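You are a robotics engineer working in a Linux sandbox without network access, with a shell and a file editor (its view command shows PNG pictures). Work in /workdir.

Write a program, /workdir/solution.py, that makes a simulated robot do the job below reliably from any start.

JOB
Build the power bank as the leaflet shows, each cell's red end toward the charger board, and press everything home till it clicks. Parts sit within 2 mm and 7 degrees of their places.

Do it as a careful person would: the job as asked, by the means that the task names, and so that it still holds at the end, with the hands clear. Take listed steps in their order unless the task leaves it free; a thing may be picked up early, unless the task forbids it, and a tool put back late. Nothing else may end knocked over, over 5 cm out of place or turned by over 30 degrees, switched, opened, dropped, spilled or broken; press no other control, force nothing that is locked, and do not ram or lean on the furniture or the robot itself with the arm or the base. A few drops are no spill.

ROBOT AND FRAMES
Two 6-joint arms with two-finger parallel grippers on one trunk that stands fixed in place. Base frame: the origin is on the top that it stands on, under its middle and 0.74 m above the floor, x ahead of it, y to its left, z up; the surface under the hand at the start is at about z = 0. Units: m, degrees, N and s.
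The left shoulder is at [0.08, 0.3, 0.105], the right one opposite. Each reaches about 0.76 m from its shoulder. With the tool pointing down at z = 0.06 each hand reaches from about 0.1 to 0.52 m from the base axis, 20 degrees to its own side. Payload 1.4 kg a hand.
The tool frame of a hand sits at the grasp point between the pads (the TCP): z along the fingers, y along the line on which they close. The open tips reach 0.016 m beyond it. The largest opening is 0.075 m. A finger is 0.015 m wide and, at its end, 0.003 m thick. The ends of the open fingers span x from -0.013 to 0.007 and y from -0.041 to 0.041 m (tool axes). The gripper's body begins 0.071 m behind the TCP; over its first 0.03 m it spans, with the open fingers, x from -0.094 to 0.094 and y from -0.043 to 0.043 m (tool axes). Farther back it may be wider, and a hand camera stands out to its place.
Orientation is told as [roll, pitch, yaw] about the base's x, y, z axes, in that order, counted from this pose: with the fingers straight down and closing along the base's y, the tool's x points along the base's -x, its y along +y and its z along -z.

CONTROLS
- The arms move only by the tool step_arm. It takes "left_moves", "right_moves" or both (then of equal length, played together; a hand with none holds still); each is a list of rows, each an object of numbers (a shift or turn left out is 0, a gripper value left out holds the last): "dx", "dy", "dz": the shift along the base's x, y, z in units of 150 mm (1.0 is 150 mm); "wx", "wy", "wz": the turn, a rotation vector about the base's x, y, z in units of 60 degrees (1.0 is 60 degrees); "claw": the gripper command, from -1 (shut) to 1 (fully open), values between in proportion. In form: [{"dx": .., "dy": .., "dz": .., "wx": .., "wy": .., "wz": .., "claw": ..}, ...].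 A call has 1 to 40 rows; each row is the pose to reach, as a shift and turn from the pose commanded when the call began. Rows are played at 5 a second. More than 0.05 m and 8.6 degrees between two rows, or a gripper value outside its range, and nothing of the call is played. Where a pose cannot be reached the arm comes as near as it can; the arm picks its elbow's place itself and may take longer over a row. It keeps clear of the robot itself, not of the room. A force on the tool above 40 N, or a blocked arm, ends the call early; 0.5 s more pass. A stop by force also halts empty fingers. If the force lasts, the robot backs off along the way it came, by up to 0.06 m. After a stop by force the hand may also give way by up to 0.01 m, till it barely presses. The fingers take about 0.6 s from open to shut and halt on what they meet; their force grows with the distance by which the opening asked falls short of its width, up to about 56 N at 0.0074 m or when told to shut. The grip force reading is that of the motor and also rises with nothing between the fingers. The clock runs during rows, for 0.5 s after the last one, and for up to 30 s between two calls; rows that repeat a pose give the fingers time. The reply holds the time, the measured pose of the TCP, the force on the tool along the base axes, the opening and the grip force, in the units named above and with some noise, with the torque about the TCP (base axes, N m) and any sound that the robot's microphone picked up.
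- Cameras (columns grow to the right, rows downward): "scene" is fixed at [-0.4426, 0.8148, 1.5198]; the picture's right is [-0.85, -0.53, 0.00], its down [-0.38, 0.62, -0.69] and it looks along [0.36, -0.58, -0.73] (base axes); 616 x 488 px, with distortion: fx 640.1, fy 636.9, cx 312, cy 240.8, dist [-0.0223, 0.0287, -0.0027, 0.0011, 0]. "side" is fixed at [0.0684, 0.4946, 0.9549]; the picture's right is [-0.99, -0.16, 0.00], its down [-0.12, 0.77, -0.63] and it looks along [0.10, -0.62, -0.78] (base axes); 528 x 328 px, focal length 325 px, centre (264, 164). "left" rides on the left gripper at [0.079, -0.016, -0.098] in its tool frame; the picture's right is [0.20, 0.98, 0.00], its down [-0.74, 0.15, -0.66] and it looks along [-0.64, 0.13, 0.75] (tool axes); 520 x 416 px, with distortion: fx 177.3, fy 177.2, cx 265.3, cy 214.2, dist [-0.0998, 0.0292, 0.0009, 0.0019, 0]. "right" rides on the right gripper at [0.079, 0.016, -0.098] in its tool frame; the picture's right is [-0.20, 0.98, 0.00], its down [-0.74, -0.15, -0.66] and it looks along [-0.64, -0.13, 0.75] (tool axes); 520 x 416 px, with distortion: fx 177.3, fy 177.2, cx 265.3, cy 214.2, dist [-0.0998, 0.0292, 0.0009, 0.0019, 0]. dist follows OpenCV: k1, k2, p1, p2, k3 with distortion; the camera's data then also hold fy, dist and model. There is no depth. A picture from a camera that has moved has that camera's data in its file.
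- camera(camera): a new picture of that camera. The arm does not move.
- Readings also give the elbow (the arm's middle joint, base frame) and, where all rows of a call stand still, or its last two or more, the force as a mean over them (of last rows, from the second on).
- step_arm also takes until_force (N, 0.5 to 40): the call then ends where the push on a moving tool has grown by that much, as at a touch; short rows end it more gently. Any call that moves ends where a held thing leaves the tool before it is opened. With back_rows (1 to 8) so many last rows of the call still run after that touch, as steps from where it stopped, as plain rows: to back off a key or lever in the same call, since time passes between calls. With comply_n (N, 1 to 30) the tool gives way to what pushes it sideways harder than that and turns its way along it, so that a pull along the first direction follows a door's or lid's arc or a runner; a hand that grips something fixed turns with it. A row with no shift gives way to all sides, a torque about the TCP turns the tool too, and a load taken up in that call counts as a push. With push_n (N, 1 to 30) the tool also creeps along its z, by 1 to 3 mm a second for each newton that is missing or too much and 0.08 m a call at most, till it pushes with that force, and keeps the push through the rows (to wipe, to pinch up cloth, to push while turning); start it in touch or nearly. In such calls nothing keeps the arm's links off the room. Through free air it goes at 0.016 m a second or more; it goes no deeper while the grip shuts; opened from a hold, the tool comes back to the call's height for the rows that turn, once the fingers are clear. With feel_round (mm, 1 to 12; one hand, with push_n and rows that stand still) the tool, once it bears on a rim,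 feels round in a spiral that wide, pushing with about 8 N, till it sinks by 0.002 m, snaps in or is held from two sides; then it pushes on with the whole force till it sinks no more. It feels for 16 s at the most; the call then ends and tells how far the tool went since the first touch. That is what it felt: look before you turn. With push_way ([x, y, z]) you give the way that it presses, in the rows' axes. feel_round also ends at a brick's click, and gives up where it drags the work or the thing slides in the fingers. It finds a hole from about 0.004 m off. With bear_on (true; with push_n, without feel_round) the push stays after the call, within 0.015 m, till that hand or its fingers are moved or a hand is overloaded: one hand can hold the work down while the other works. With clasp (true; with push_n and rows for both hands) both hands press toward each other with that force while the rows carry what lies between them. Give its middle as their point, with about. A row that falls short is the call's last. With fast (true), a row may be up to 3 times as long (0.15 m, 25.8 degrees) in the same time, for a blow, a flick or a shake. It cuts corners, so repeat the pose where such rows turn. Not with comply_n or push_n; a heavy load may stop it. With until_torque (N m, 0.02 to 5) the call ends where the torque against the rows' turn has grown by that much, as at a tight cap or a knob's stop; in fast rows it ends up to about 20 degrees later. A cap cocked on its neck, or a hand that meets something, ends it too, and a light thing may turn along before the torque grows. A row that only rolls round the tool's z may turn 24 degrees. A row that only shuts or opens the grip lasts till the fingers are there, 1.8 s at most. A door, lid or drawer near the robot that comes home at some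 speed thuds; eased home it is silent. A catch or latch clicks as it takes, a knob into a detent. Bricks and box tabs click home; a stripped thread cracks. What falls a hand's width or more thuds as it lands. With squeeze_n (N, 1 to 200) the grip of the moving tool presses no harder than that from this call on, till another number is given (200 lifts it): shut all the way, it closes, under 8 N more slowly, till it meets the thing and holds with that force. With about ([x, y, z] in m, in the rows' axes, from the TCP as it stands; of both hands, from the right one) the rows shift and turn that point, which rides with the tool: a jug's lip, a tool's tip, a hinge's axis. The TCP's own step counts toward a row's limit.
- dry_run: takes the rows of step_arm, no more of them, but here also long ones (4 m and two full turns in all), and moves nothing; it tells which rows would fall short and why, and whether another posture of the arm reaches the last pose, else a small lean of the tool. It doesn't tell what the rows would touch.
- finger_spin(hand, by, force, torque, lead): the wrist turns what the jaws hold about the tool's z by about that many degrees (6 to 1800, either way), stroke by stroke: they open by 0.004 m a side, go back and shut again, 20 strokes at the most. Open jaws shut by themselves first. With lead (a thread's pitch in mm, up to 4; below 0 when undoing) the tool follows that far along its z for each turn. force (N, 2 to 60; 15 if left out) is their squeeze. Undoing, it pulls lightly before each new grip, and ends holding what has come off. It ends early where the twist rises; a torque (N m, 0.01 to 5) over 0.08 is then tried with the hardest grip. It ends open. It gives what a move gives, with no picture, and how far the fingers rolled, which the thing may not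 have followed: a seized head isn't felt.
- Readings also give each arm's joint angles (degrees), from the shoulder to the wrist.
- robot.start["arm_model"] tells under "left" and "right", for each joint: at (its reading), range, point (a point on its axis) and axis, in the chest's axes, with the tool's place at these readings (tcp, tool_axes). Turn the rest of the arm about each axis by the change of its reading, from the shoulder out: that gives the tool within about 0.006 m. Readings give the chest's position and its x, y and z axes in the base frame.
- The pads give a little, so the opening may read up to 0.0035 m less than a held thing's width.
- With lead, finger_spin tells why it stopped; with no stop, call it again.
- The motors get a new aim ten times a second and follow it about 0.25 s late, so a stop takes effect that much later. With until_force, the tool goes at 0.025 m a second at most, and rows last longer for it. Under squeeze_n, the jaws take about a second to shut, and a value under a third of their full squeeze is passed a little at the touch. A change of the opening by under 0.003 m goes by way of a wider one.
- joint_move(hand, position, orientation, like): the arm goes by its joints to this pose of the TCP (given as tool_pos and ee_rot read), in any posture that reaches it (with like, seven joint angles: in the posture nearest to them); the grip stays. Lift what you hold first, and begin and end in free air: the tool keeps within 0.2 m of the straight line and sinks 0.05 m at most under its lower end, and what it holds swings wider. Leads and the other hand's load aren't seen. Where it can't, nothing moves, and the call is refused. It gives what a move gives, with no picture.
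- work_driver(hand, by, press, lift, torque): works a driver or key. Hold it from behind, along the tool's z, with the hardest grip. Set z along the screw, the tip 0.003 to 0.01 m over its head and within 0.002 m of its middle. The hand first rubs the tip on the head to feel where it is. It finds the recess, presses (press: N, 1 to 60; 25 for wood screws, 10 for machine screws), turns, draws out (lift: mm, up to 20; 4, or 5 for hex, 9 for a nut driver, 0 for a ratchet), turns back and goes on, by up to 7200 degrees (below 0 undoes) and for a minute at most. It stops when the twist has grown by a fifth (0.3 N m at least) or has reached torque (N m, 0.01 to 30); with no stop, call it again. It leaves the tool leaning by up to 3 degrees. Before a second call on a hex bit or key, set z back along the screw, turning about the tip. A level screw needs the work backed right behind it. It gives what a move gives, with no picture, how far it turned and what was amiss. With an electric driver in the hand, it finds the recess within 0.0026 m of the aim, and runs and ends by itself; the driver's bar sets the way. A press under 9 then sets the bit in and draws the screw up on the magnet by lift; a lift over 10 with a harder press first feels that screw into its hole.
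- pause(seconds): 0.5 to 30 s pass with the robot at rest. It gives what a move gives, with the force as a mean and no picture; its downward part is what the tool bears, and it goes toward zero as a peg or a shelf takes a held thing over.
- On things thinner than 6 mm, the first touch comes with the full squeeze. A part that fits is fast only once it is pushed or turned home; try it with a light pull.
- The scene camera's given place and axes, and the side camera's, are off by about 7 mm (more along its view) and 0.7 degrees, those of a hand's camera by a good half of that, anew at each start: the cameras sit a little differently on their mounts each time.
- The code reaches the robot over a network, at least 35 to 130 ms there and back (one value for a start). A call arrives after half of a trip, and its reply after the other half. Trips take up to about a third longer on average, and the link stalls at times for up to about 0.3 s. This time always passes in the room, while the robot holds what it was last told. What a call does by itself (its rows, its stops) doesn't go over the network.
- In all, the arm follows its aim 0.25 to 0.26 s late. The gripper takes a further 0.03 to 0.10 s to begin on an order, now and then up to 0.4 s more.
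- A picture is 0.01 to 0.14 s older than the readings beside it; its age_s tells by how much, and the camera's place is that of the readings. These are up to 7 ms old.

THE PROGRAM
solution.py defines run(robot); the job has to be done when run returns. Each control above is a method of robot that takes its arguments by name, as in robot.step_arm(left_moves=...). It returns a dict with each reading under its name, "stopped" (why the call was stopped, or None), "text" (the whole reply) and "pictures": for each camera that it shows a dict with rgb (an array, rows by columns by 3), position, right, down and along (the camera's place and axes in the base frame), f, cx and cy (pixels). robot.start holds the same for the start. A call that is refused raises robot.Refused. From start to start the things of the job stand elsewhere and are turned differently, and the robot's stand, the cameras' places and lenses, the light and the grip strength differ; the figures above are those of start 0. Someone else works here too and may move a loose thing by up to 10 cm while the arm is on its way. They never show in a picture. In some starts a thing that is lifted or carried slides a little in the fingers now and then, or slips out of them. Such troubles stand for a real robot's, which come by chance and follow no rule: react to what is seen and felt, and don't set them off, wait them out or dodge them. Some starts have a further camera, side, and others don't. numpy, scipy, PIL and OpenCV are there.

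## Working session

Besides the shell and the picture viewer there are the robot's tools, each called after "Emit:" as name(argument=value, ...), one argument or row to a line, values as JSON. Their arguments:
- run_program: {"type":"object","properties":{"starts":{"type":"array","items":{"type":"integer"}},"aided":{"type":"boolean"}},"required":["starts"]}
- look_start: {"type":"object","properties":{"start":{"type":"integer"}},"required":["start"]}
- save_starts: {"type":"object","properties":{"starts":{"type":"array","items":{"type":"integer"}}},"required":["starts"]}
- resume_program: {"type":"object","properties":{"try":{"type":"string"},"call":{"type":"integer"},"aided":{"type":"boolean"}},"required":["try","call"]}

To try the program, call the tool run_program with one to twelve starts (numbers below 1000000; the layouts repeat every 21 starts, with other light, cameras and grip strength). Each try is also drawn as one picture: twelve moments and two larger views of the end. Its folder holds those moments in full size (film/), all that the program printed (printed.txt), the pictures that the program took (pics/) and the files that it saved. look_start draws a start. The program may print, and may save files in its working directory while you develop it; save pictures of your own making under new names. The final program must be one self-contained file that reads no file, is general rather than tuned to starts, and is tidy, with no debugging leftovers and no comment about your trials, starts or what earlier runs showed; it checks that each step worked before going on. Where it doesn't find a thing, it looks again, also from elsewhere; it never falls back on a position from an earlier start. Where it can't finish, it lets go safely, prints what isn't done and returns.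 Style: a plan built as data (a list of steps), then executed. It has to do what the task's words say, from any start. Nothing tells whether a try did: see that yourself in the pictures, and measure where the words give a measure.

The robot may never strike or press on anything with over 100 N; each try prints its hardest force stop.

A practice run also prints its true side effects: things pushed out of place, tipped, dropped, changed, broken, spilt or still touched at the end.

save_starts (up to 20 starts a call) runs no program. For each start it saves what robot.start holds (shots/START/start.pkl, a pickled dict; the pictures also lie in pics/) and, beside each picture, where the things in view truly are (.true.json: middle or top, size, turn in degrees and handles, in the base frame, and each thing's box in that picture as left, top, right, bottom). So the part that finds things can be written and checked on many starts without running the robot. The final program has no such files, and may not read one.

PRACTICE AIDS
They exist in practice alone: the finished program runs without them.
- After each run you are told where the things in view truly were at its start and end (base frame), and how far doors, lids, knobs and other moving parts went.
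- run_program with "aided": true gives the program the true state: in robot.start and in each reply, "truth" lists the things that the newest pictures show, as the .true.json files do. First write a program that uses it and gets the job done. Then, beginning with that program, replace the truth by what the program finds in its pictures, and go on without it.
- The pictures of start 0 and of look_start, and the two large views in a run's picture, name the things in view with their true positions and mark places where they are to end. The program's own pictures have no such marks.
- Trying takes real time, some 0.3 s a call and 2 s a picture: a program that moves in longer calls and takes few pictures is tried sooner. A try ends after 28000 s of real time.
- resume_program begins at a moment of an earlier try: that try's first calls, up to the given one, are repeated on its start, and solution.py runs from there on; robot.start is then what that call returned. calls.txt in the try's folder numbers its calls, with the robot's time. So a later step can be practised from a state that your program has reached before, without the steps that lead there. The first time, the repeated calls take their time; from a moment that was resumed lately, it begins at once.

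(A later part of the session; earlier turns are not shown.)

```bash
cd /workdir; sed -n 42,179p src/e_kit.py
```

```text
# The turns about its x and its y with which a part may come to lie when it falls.
TUMBLES = {
    'shell': ((0, 10, 20), (0, 6)), 'lid': ((0, 8), (0, 5)), 'board': ((0, 15), (0, 20, 40)),
    'cell': ((0,), (0, 12, 24)), 'strap': ((0, 12), (0, 30, 60, 90)),
    'cap': ((0,), (0, 30, 60, 90)), 'display': ((0, 30, 60, 90), (0, 45, 90)), **dict.fromkeys(STRIPS, ((0, 10, 20), (0, 30, 60, 90))),
}

# Points that show more of a colour than those opposite, and so tell a part's two ends apart.
TELLS = {
    'shell': ('red', PLUS_SIGNS),
    'lid': ('gap', np.array([(x, y, 5.4) for x in (-76, -72) for y in (-1, 3, 7)])),
}

# Dark parts are easily mistaken among the dark holders, and need more evidence.
LEAST_SUPPORT = {'black strip': 0.82}
LEAST_SCORE = {'display': 1.25}
LOOSE = spread(10, 10, 3, 0.3, 0.3, 10)
TILTED = spread(10, 10, 4, 3, 3, 10)
ASKEW = spread(6, 6, 5, 12, 12, 10)


def underside(kind, pose):
    return carry(pose, SHAPES[kind].corners)[:, 2].min()


def lies(kind, strayed):
    """The ways in which a part may lie, but for its heading; the cap may have fallen over from the start."""
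    if strayed:
        return [frame(turn=(x, 0, 0)) @ frame(turn=(0, y, 0)) for x, y in itertools.product(*map(either_way, TUMBLES[kind]))]
    return [UPRIGHT, FALLEN] if kind == 'cap' else [UPRIGHT]


def merit(fit):
    return fit.support * fit.seen ** 0.3


def best_fit(view, kind, poses, span, doubt=None, others=(), reach=4):
    """The best fit that starts from one of the poses, or None if the picture bears none out."""
    shape, fits = LOOKS[kind], []
    doubt = (TILTED if kind == 'cell' else LOOSE) if doubt is None else doubt
    for pose in view.search(shape, poses, span, others, 3 + len(poses) // 100):
        fit = view.fit(shape, pose, doubt, others, reach=reach)
        if fit.support > LEAST_SUPPORT.get(kind, 0.6) and fit.seen > 0.35 and view.likeness(shape, fit.pose, others) > 0.5:
            fits.append(fit)
    return max(fits, key=merit, default=None)


def table_round(view, kind, pose):
    """The share of the ground round a part's foot that is bare table."""
    corners = carry(pose, SHAPES[kind].corners)
    ring = corners + 4 * unit((corners - corners.mean(0)) * (1, 1, 0))
    ring[:, 2] = corners[:, 2].min()
    shown = view.shows_table(ring)[view.in_sight(ring, [(SHAPES[kind], pose)])]
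    return shown.mean() if len(shown) else 0.5


def on_its_level(kind, fit, bare):
    """The fit laid flat on one of the part's usual levels, if it is close to that; bare tells table from tray."""
    flat, levels = laid_flat(fit.pose), sorted(LEVELS[kind])
    levels, reach = (levels[:1], 7) if bare > 0.6 else (levels[-1:], 4.5) if bare < 0.2 else (levels, 2.5)
    lack = min((level + 0.7 - underside(kind, flat) for level in levels), key=abs)
    if abs(lack) > reach or angle_between(flat[:3, 0], fit.pose[:3, 0]) > 6:
        return fit
    return blended(fit, Fit(raised(flat, lack), spread(99, 99, 0.3, 0.2, 0.2, 99), fit.support, fit.seen))


def hollow_tell(view, pose, others):
    """How much the picture speaks for this pose of the cap: a dark seam runs round its lower third, and that end has a hole."""
    eye = unit(carry(inverse(pose), view.camera[:3, 3]))
    arc = np.array([4 * direction(heading(eye) + turn) for turn in range(-40, 41, 20)])
    rings = carry(pose, arc + np.arange(3, 12.1, 0.25)[:, None, None] * UP)
    shades = view.tint_at(rings, 'black').mean(1)
    ridges = shades[4:-4] - (shades[:-8] + shades[8:]) / 2
    seam = (ridges[:12].max() - ridges[-12:].max()) * length(eye[:2]) ** 2 * view.in_sight(rings[:, 2], others).all()
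    end = carry(pose, [[size * direction(turn) for turn in range(0, 360, 45)] for size in (0.8, 3)])
    middle, rim = view.tint_at(end, 'black').mean(1)
    return seam + (middle - rim - 8) * max(0, -2 * eye[2] - 1) * view.in_sight(end[1], others).all()


def bars_tell(view, pose, others):
    """How much the picture speaks for this pose of the display: its bars glow."""
    bars = carry(pose, BARS)
    facing = unit(view.camera[:3, 3] - pose[:3, 3]) @ pose[:3, 2]
    return max(facing - 0.1, 0) * (view.tint_at(bars, 'glow') - 25) @ view.in_sight(bars, others)


def smooth_tell(view, pose, others):
    """How much the picture speaks for this pose of a strap: its top is plain, while its wedges throw shades."""
    points = carry(pose, [[(x, y, 5.2) for x in (-2, 0, 2)] for y in range(-21, 22)])
    shades = view.tint_at(points, 'white').mean(1)
    ridges = (shades[3:-3] - (shades[:-6] + shades[6:]) / 2)[view.in_sight(points[3:-3, 1], others)] / shades.mean()
    facing = unit(view.camera[:3, 3] - pose[:3, 3]) @ pose[:3, 2]
    return facing * max(2.5 * len(ridges) ** 0.5 - 100 * length(ridges), -15)


# Turns that leave a part's outline as it is, the height of their axis, and what tells them apart.
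FLIPS = {'cap': ((0, 180), 7.5, hollow_tell), 'display': ((0, 90, 180, 270), 7.6, bars_tell), 'strap': ((0, 180), 5.2, smooth_tell)}


def right_way_round(kind, pose, views, others):
    """Of the poses that have this one's outline, that for which the views speak."""
    if kind == 'cell':
        return from_axes(pose[:3, 3], pose[:3, 0], np.cross(UP, pose[:3, 0]), UP)
    turns, height, evidence = FLIPS.get(kind, ((0,), 0, None))
    poses = [pose @ frame((0, 0, height), (0, turn, 0)) @ frame((0, 0, -height)) for turn in turns]
    return max(poses, key=lambda flipped: evidence and sum(evidence(view, flipped, others) for view in views))


def tell(view, kind, pose):
    """How much the picture speaks for this pose, and against the one turned end for end."""
    colour, points = TELLS[kind]
    ends = [carry(pose, points * (s, s, 1)) for s in (1, -1)]
    tints = [view.tint_at(p[seen], colour).mean() if (seen := view.in_sight(p)).sum() >= 3 else np.nan for p in ends]
    return tints[0] - tints[1]


def sightings(view, kind, wanted, doubt=None, reach=4, strayed=False, others=()):
    """Fits of all the parts of a kind that the view shows at places that are wanted; strayed ones may lie anyhow."""
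    found, levels = [], LEVELS[kind]
    if strayed:
        doubt, levels = ASKEW, (0, 11, 22) if SHAPES[kind].radius > 20 else (4,)
    for hint in HINTS[kind]:
        lays = [lie @ frame(-np.array(hint.anchor)) for lie in lies(kind, strayed)]
        for middle, long, short, angle in view.patches(hint.colour, levels[0] + hint.anchor[2] - underside(kind, UPRIGHT), others):
            known = any(SHAPES[kind].distance(carry(inverse(f.pose), middle)) < 5 for f in found)
            suits = hint.long[0] < long < hint.long[1] and hint.short[0] < short < hint.short[1] and strayed >= hint.faint
            if known or not (suits and wanted(middle)):
                continue
            poses = [frame(view.on_level(view.pixels(middle), level - underside(kind, lay)), (0, 0, angle + turn)) @ lay
                     for lay in lays for level in levels for turn in hint.headings]
            fit = best_fit(view, kind, poses, 5 + 0.1 * long, doubt, others, reach)
            if fit and kind in TELLS and tell(view, kind, fit.pose) < 0:
                fit = best_fit(view, kind, [fit.pose @ HALF_TURN], 3, doubt, others, reach)
            if fit and (kind not in TELLS or tell(view, kind, fit.pose) > 12):
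                found.append(fit)
    return found
```

```bash
cd /workdir; ls; wc -l src/*.py
```

```text
pics
runs
shots
solution.py
src
start0
w
   148 src/a_geom.py
   258 src/b_shapes.py
   266 src/c_vision.py
   233 src/d_arm.py
   179 src/e_kit.py
   125 src/f_room.py
   221 src/g_grips.py
   404 src/h_bench.py
   465 src/i_work.py
    48 src/j_plan.py
  2347 total
```

```bash
cd /workdir; cat src/i_work.py
```

```text
# ---------------------------------------------------------------- the work

SQUEEZE = 15
STROKE = 40
SHELL_SIDES = Edges.joined(rectangle((-89, 89), (-34, 34), 5, 'white', 5)).points


@dataclass
class Step:
    """A part to put in.

    place: its seat in the shell's frame.
    stages: the poses, counted from the seat, through which it goes in; the first is clear of everything.
    presses: the points of it to press on, each with these forces (N) in turn.
    clicks: whether it clicks when it is home.
    peeps: how far aside to hold it for a look at the shell.
    """
    name: str
    kind: str
    place: tuple
    stages: list
    presses: list
    forces: tuple
    clicks: bool = True
    peeps: tuple = (0,)


class Builder(Bench):
    """Fetches the parts, puts them in and presses them home."""

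    def __init__(self, robot, todo):
        super().__init__(robot, todo)
        self.placed, self.taken_from, self.fumbles = False, None, 0

    def landings(self, step, hold, grip):
        return landings(self.room, step.kind, hold, grip, [self.seat(step) @ stage for stage in step.stages], self.assembly())

    def turn_for(self, step, hold, grip):
        """The turn with which a part that is held so can go to its seat, or None."""
        for _, turn in self.landings(step, hold, grip)[:3]:
            if self.can_reach(*(self.seat(step) @ step.stages[k] @ turn @ hold for k in (0, -1))):
                return turn
        return None

    def has_headroom(self, hand):
        """Whether the hand's body is over bare table wherever it comes as low as the holders."""
        balls = carry(hand, HAND_BALLS[headroom(hand) < 22, :3])
        return all(self.bare[length((TABLE - ball)[..., :2]) < 22].all() for ball in balls)

    def options(self, part, step):
        """Picks of the part, the easiest first: the cost, the pick, and how often the part has to be laid down on its way."""
        def rate(cost, pick):
            key = pick.hold.tobytes()
            if key not in costs:
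                costs[key] = min((cost for cost, _ in self.landings(step, pick.hold, pick.grip)), default=np.inf)
            stops = 0 if costs[key] < np.inf else max(stops_for(part.kind, pick.hold), pick.stops)
            cost += RESTAGING * (stops - pick.stops) if stops else costs[key]
            cost += 3 * sum(np.allclose(pick.hold, hold) for hold in part.tried)
            hand = part.pose @ pick.reach
            return [(cost + 2 * RESTAGING * (not self.has_headroom(hand)), pick, stops)] if stops < 4 and headroom(hand).min() > 3 else []

        costs, ways = {}, picks(self.room, part.kind, part.pose, self.others(part))
        if part.kind in ('cap', 'display') and self.in_shell(part.middle):
            ways = itertools.chain(ways, lane_picks(self.room, part.kind, part.pose, self.shell, self.others(part)))
        return cheapest_first(ways, rate)

    def lies_on_seat(self, part, step, height=3):
        error = min((offset(twin, self.seat(step)) for twin in twins(step.kind, part.pose)), key=length)
        return part.kind == step.kind and length(error[:2]) < 1.8 and error[2] < height and length(error[3:]) < 9

    def check_fallen_in(self, part):
        """A part that has fallen onto its own seat is left there, and so is one that has clicked into a later seat."""
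        for step in self.todo if self.arm.clicked else self.todo[:1]:
            if part.strayed and self.fumbles < 3 and self.lies_on_seat(part, step):
                self.todo.sort(key=lambda other: other is not step)
                self.loose.remove(part)
                self.placed = True
                raise Trouble(f'the {part.kind} has fallen onto a seat')

    def choose(self, step):
        """Finds a part for the step and looks at it closely; returns that part, its fit, and how to pick it."""
        for _ in range(8):
            part = self.find(step.kind)
            if fit := self.locate(part):
                self.check_fallen_in(part)
                for _, pick, stops in itertools.islice(self.options(part, step), 100):
                    if (self.can_reach(part.pose @ pick.reach, opening=pick.opening) and
                            (stops or self.turn_for(step, pick.hold, pick.grip) is not None)):
                        part.tried.append(pick.hold)
                        return part, fit, pick
                gap = SHAPES[part.kind].distance(carry(inverse(part.pose) @ self.shell, SHELL_SIDES)).min()
                if gap < 12 and not self.in_shell(part.middle):
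                    self.misplaced = True
                    raise Trouble(f'the {part.kind} lies too close to the shell')
                part.spurned = self.in_shell(part.middle) or not self.rake(part, step)
        raise Fruitless(f'no {step.kind} was found that can be reached')

    def strokes(self, part, step):
        """Ways to push a part to where it can be picked, each after its cost: the shut hand's first pose, and its shift."""
        others, flat = self.others(part), laid_flat(part.pose)
        flat = raised(flat, underside(part.kind, part.pose) - underside(part.kind, flat))
        for shift in (STROKE * direction(way) for way in range(0, 360, 30)):
            pushed = Part(part.kind, frame(shift) @ flat)
            corners = carry(pushed.pose, SHAPES[part.kind].corners)
            if (not any(np.allclose(frame(shift), old) for old in part.tried) and
                    all(shape.distance(carry(inverse(pose), corners)).min() > 5 for shape, pose in others) and
                    (best := next(self.options(pushed, step), None))):
                rough = 1 - self.bare[length((TABLE - pushed.middle)[..., :2]) < 15].sum() / 28
                for cost, hand in itertools.islice(pushes(self.room, part, shift, others), 5):
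                    yield cost + best[0] / 4 + 8 * rough + 20 * (not self.has_headroom(hand)), hand, shift

    def rake(self, part, step):
        """Pushes a part that cannot be gripped where it lies a little way along; tells whether there was a way to."""
        self.loose.remove(part)
        strokes = sorted(self.strokes(part, step), key=first)
        self.loose.append(part)
        for _, hand, shift in strokes:
            if self.can_reach(hand, end := frame(shift) @ hand, opening=0):
                part.tried.append(frame(shift))
                part.strayed = True
                self.travel(drawn_back(hand, load_of(0), CRUISE - 10), 0)
                self.arm.glide(hand, shake=0.6)
                self.arm.glide(end, pace=3)
                part.pose = frame(0.8 * shift) @ part.pose
                self.withdraw(frame(-0.1 * shift) @ end)
                return True
        return False

    def is_handy(self, shell, limit):
        """Whether the arm's strain stays under the limit at all the seats still to fill, with the shell lying so."""
        return all(any(self.room.strain(seat @ grip.hold(), load_of(grip.width, step.kind, grip.hold())) < limit
                       for seat in twins(step.kind, shell @ frame(step.place))
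                       for grip in GRIPS[step.kind] if grip.fits and not grip.cost) for step in self.todo)

    def choose_shell(self, step):
        """If the shell lies awkwardly or in the way, and there is a better place: the shell, its fit, and how to pick it."""
        if self.misplaced or not self.is_handy(self.shell, 2.6):
            self.find_shell()
            self.misplaced = False
            shell = Part('shell', self.shell)
            for _, pick in itertools.islice(picks(self.room, 'shell', self.shell, self.others(shell)), 12):
                if (self.can_reach(self.shell @ pick.reach, opening=75) and
                        self.resting_place(step, shell, pick.hold, pick.grip) is not None):
                    return shell, Fit(self.shell, ARM_SLACK), pick
        return None

    def close_in(self, part, far, pick):
        """Brings the open fingers to just over the part, and sights it from there."""
        def near():
            top = carry(part.pose, SHAPES[part.kind].corners)[:, 2].max()
            return drawn_back(part.pose @ pick.reach, load_of(pick.opening), top + 7)

        self.travel(near() @ frame((0, 0, -12)), pick.opening)
        for _ in range(3):
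            self.arm.settle(near(), within=1.2)
            view = self.look()
            doubt = far.doubt + ARM_SLACK * (1, 1, 0.1, 0, 0, 1)
            close = view.fit(LOOKS[part.kind], far.pose, doubt, self.others(part), reach=3)
            if close.seen > 0.3 and close.support < 0.3:
                raise Trouble(f'the {part.kind} has moved')
            if close.support > 0.68:
                part.pose = close.pose
            if length((inverse(view.hand) @ near())[:2, 3]) < 1.8:
                break

    def gripping(self, grip):
        return max(1.5, grip.width - 4.5) < self.arm.opening

    def pick_up(self, part, pick):
        arm, hand, roomy = self.arm, part.pose @ pick.reach, pick.opening > pick.grip.width + 7
        arm.glide(hand, pace=6, shake=0.6 * roomy)
        arm.make_up(hand, 1.6)
        if pick.grip.width < 6:
            arm.grip(pick.grip.width + 1.3, SQUEEZE)
        arm.grip(0, SQUEEZE)
        part.strayed, self.taken_from = True, hand
        if not self.gripping(pick.grip) or arm.opening > pick.widest:
            arm.grip(pick.opening)
            raise Trouble(f'the grip on the {part.kind} failed')
        slip = (inverse(hand) @ arm.pose)[:3, 3] * (1, 0, 1)
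        self.loose = [other for other in self.loose if other is not part]
        self.held, self.grip, self.fumbles = replace(part, pose=inverse(pick.hold @ frame(slip))), pick.grip, 0
        arm.glide(raised(hand, 12))

    def bare_poses(self, kind, rest):
        """Poses in which a thing would lie on bare table with room all round, the handiest first."""
        spots = TABLE[::3, ::3]
        shell = SHAPES['shell'].distance(carry(inverse(self.shell), TABLE))
        free = self.bare | (shell < 8) if kind == 'shell' else self.bare & (shell > 0)
        for part in self.loose:
            if part.worth:
                free &= SHAPES[part.kind].distance(carry(inverse(part.pose), TABLE + (0, 0, part.middle[2]))) > 2
        room = 5 * cv2.distanceTransform(np.pad(free, 1).astype(np.uint8), cv2.DIST_L2, 5)[1:-1, 1:-1]
        turns, costs = [frame(turn=(0, 0, yaw)) @ rest for yaw in range(0, 360, 15)], []
        for turn in turns:
            outline = cv2.convexHull(np.rint(carry(turn, SHAPES[kind].corners)[:, 1::-1] / 5).astype(np.int32) + 20)
            margin = cv2.erode(room, cv2.fillConvexPoly(np.zeros((41, 41), np.uint8), outline, 1))[::3, ::3]
            out = spots - self.arm.chain.foot
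            cost = np.abs(length(out) - 250) / 60 + np.abs(unit(out) @ turn[:3, 0]) / 2
            if kind == 'shell':
                cost += length(spots - self.shell[:3, 3]) / 60 + angle_between(turn[:3, 0], self.shell[:3, 0]) / 90
            costs.append(np.where((margin > 12) & (spots[..., 0] > 10) & (spots[..., 1] < -20), cost + np.maximum(25 - margin, 0) / 5, np.inf))
        for index in np.argsort(costs, axis=None)[:np.isfinite(costs).sum()]:
            k, i, j = np.unravel_index(index, np.shape(costs))
            yield frame(spots[i, j]) @ turns[k]

    def resting_place(self, step, thing, hold, grip):
        """A pose on the bare table for a thing that is held so, if possible one that takes the work further; or None."""
        def within_reach(pose):
            hand = pose @ hold
            return (all(self.room.strain(over, load) < limit for over in (raised(hand, 5), drawn_back(hand, load, CRUISE))) and
                    finger_room(hand, (opening,), self.others(thing)) > 2 and self.has_headroom(hand))

        def helps(pose):
            if thing.kind == 'shell':
                return self.is_handy(pose, 1.8)
            return next(self.options(Part(thing.kind, laid_flat(pose)), step), [np.inf])[-1] < stops

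        load, opening = load_of(grip.width, thing.kind, hold), min(grip.width + 10, 75)
        for rest, stops in rests(thing.kind, hold):
            limit = 4 if tilt(rest @ hold) < 30 else 12
            poses, others = itertools.tee(filter(within_reach, itertools.islice(self.bare_poses(thing.kind, rest), 3000)))
            poses = itertools.chain(filter(helps, itertools.islice(poses, 1000 if thing.kind == 'shell' else 60)), others if self.held else ())
            for pose in itertools.islice(poses, 40):
                if self.can_reach(pose @ hold, opening=opening):
                    return pose
        return None

    def put_down(self, step):
        """Lays the held thing on the table."""
        kind = self.held.kind
        for _ in range(5):
            if (pose := self.resting_place(step, self.held, inverse(self.held.pose), self.grip)) is None:
                break
            self.travel(raised(pose @ inverse(self.held.pose), CRUISE))
            view = self.look()
            sighted = self.sight_held(view, GRIPPED)
            under = carry(pose, SHAPES[kind].corners) * (1, 1, 0)
            shown = view.shows_table(under[view.in_sight(under, self.in_hand(view))])
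            if not len(shown) or shown.mean() > (0.8 if sighted else 0.3):
                hand = pose @ inverse(self.held.pose)
                hand = raised(hand, max(0, 0.5 - finger_room(hand, (self.grip.width,), [], 0)))
                self.arm.settle(raised(hand, 6), within=1.5)
                self.arm.glide(hand, pace=4)
                self.arm.grip(max(self.grip.width, self.arm.opening) + 10)
                self.leave(laid_flat(pose))
                return self.withdraw(hand)
            self.votes[0, length((TABLE - pose[:3, 3])[..., :2]) < 20] = 1
        raise Trouble(f'there is no room to lay the {kind} down')

    def leave(self, pose):
        """Takes note that the thing that was held now lies at about this pose."""
        if self.held.kind == 'shell':
            self.shell = levelled(pose)
        else:
            self.loose.append(replace(self.held, pose=pose, worth=20))
        self.held = None

    def withdraw(self, hand):
        self.arm.glide(drawn_back(hand, self.load(), 36))

    def fetch(self, step):
        """Gets a part into the hand so that it can go to its seat; returns its turn there."""
        for _ in range(5):
            if not self.held:
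                part, far, pick = self.choose_shell(step) or self.choose(step)
                self.close_in(part, far, pick)
                self.pick_up(part, pick)
            if self.held.kind == step.kind and not self.misplaced and (turn := self.turn_for(step, inverse(self.held.pose), self.grip)) is not None:
                return turn
            self.put_down(step)
        raise Fruitless(f'the {step.kind} cannot be turned to suit its seat')

    def hand_at(self, step, stage, turn):
        """The hand's pose for a stage of the step, as low as the fingers have room to go."""
        hand = self.seat(step) @ stage @ turn @ inverse(self.held.pose)
        return raised(hand, min(22, drop_height(hand, self.grip, self.assembly())))

    def peep(self, step, turn, aside):
        """Carries the part over the shell, and sights both; returns the shell's pose."""
        for _ in range(3):
            hand = self.hand_at(step, frame((0, aside, 0)) @ step.stages[0], turn)
            self.travel(raised(hand, max(0, CRUISE - 2 - carry(hand, self.load())[:, 2].min())))
            view = self.look()
            if not self.sight_held(view, GRIPPED):
                raise Trouble(f'the {step.kind} is not where it was gripped')
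            if self.sight_shell(view):
                return self.shell
            self.find_shell()
        raise Trouble('the shell is not seen from over the seat')

    def align(self, step, turn):
        """Brings the held part to just over its seat."""
        poses = []
        for aside in step.peeps:
            with contextlib.suppress(Unreachable):
                poses.append(self.peep(step, turn, aside))
        if not poses or length(offset(poses[0], poses[-1])) > 5:
            raise Trouble('the shell has moved')
        self.shell = nudged(poses[0], offset(poses[-1], poses[0]) / 2)
        for _ in range(5):
            self.arm.settle(self.hand_at(step, step.stages[0], turn), within=0.5)
            view = self.look()
            if not self.sight_held(view, STEADY) or not (any(step.peeps) or self.sight_shell(view)):
                raise Trouble(f'the {step.kind} or the shell has moved')
            if length(offset(view.hand, self.hand_at(step, step.stages[0], turn))[:2]) < 0.6:
                break

    def lower(self, hand):
        """Moves the held part on in short stretches, shaking it in; tells whether it got there."""
        start = self.arm.chain.pose(self.arm.goal)
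        way = offset(hand, start)
        for share in np.linspace(0, 1, int(length(way[:3]) / 8) + 2)[1:]:
            pose = nudged(start, share * way)
            for shake in (0.6, 1):
                self.arm.glide(pose, pace=4, shake=shake)
                if self.arm.pose[2, 3] - pose[2, 3] < 2.3:
                    break
            else:
                return False
        return True

    def kept_in_grip(self):
        """Whether the held part has stayed put between the pads, as far as a picture tells."""
        before = self.held.pose
        self.sight_held(self.look(), STEADY, self.assembly())
        change = offset(self.held.pose, before)
        return length(change[:3]) < 2.5 and length(change[3:]) < 6

    def insert(self, step, turn):
        self.align(step, turn)
        hands = [self.hand_at(step, stage, turn) for stage in step.stages[1:]]
        lowered = all(map(self.lower, hands))
        if lowered and len(hands) == 1:
            self.arm.make_up(raised(hands[0], self.arm.pose[2, 3] - hands[0][2, 3]), 0.8)
        if not (lowered and self.kept_in_grip() or self.arm.clicked):
            raise Trouble(f'the {step.kind} does not go in')
        self.held, self.placed = None, True
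        self.arm.grip(self.grip.width + self.grip.slack)
        self.withdraw(hands[-1])

    def pressing_pose(self, step, point):
        """The shut hand on a point of the seated part; it keeps clear of the rest, and crosses a part that is thin."""
        def cost(hand):
            thin = np.ptp(carry(inverse(hand) @ self.seat(step), SHAPES[step.kind].corners)[:, 1]) < 6
            return (self.room.strain(hand, load_of(0)) + length(offset(hand, now)[3:]) / 60 + tilt(hand) / 6 +
                    9 * thin + 9 * (finger_room(hand, (0,), self.assembly()) < 0.3))

        now = self.arm.pose
        return min((self.seat(step) @ Grip(point, yaw, 0, -2).hold(pitch)
                    for yaw in range(0, 360, 90) for pitch in either_way((0, 12, 24))), key=cost)

    def press(self, step, point):
        """Presses on a point of the part with the shut fingertips, harder each time, until it clicks.

        Tells whether the fingertips met the part at the height that it has on its seat.
        """
        arm, hand, load = self.arm, self.pressing_pose(step, point), load_of(0)
        near, heard = drawn_back(hand, load, max(hand[2, 3] + 8, 31)), len(arm.sounds)
        if length(offset(near, arm.pose)[3:]) > 30:
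            self.travel(drawn_back(hand, load, CRUISE), 0)
        arm.settle(near, 0, within=1)
        arm.glide(hand, pace=4)
        level = True
        for force in step.forces:
            if len(arm.sounds) > heard or not level:
                break
            arm.push(hand, force)
            level = -4.5 < arm.pose[2, 3] - hand[2, 3] < 3.5
        arm.play([arm.solve(hand)])
        self.withdraw(hand)
        return level

    def seems_placed(self, step):
        """Whether a picture leaves it likely that the part lies on its seat."""
        view = self.look()
        self.sight_shell(view)
        fit = view.fit(LOOKS[step.kind], self.seat(step), SEATED, self.assembly())
        return fit.support > 0.3 or fit.seen < 0.3

    def fasten(self, step):
        """Presses the placed part home; tells whether it is there."""
        arm = self.arm
        level = all(arm.clicked or self.seems_placed(step) and self.press(step, point) for point in step.presses)
        if 'pop' in arm.sounds and arm.sounds.count('snap') < 2 and step.kind != 'lid':
            self.mend()
        self.fumbles += arm.sounds.count('pop')
        return arm.clicked or level and not step.clicks

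    def mend(self):
        """A pop may have come from a part that was seated earlier: presses on these, the latest first, until one clicks back."""
        arm, heard = self.arm, len(self.arm.sounds)
        for step in reversed(self.done):
            if step.clicks and arm.fastened(heard) < 1:
                self.press(step, step.presses[-1])
        mended = arm.fastened(heard) > 0
        del arm.sounds[heard:]
        if mended:
            arm.sounds.remove('pop')

    def examine(self, step):
        """Looks at a part that was not felt to go home; tells whether it is home all the same.

        Unless it lies well and is worth pressing again, it counts as loose.
        """
        if step.kind != 'lid':
            self.find_shell()
        part = Part(step.kind, self.seat(step), 20, strayed=True)
        self.loose.append(part)
        self.fumbles += 1
        self.placed = bool(self.locate(part)) and self.lies_on_seat(part, step) and (self.fumbles < 3 or not step.clicks)
        if self.placed:
            self.loose.remove(part)
        return self.placed and not step.clicks

    def recover(self):
        """After a mishap: rises clear and finds the arm's aim again; notes a part that is lost, or needs a new grip."""
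        arm, hand = self.arm, self.arm.pose
        with contextlib.suppress(Trouble):
            arm.grip(0 if self.held or arm.opening < 1.5 else arm.opening + 3)
        with contextlib.suppress(Trouble):
            arm.settle(drawn_back(hand, self.load(), CRUISE), within=1, tries=4)
        self.fumbles += 1
        if self.held and not self.gripping(self.grip):
            pose = laid_flat(hand @ self.held.pose)
            self.misplaced |= self.held.kind == 'shell'
            self.leave(raised(pose, 11 * self.in_shell(pose[:3, 3]) - underside(self.held.kind, pose)))
        elif self.held and self.fumbles > 2:
            self.grip = replace(self.grip, fits=False)

    def do_next(self):
        """Carries the next step out, trying again after each mishap; returns that step."""
        self.placed, self.arm.sounds, patience = False, [], 12
        while patience > 0:
            step, patience = self.todo[0], patience - 1
            try:
                if not self.placed:
                    turn = self.fetch(step)
                    self.arm.sounds = []
                    self.insert(step, turn)
                if self.fasten(step) or self.examine(step):
                    if self.arm.fastened() < step.clicks:
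                        print(f'{step.name}: a part has popped loose and has not clicked back')
                    self.done.append(self.todo.pop(0))
                    return step
            except Trouble as trouble:
                print(f'{step.name}: {trouble}')
                patience -= 3 * isinstance(trouble, Fruitless)
                self.recover()
        raise Trouble(f'the {step.name} could not be put in')

    def stand_clear(self):
        """Lays down what the hand still holds, if need be where it came from, and lifts the hand away."""
        if self.held:
            with contextlib.suppress(Trouble):
                self.put_down(self.todo[0])
        if self.held:
            with contextlib.suppress(Trouble):
                self.travel(raised(self.taken_from, 1))
                self.arm.grip(self.grip.width + 6)
                self.held = None
        with contextlib.suppress(Trouble):
            next(self.looks_from([raised(pose, 30) for pose in self.outlooks(FIRST_LOOKS)]), None)
```

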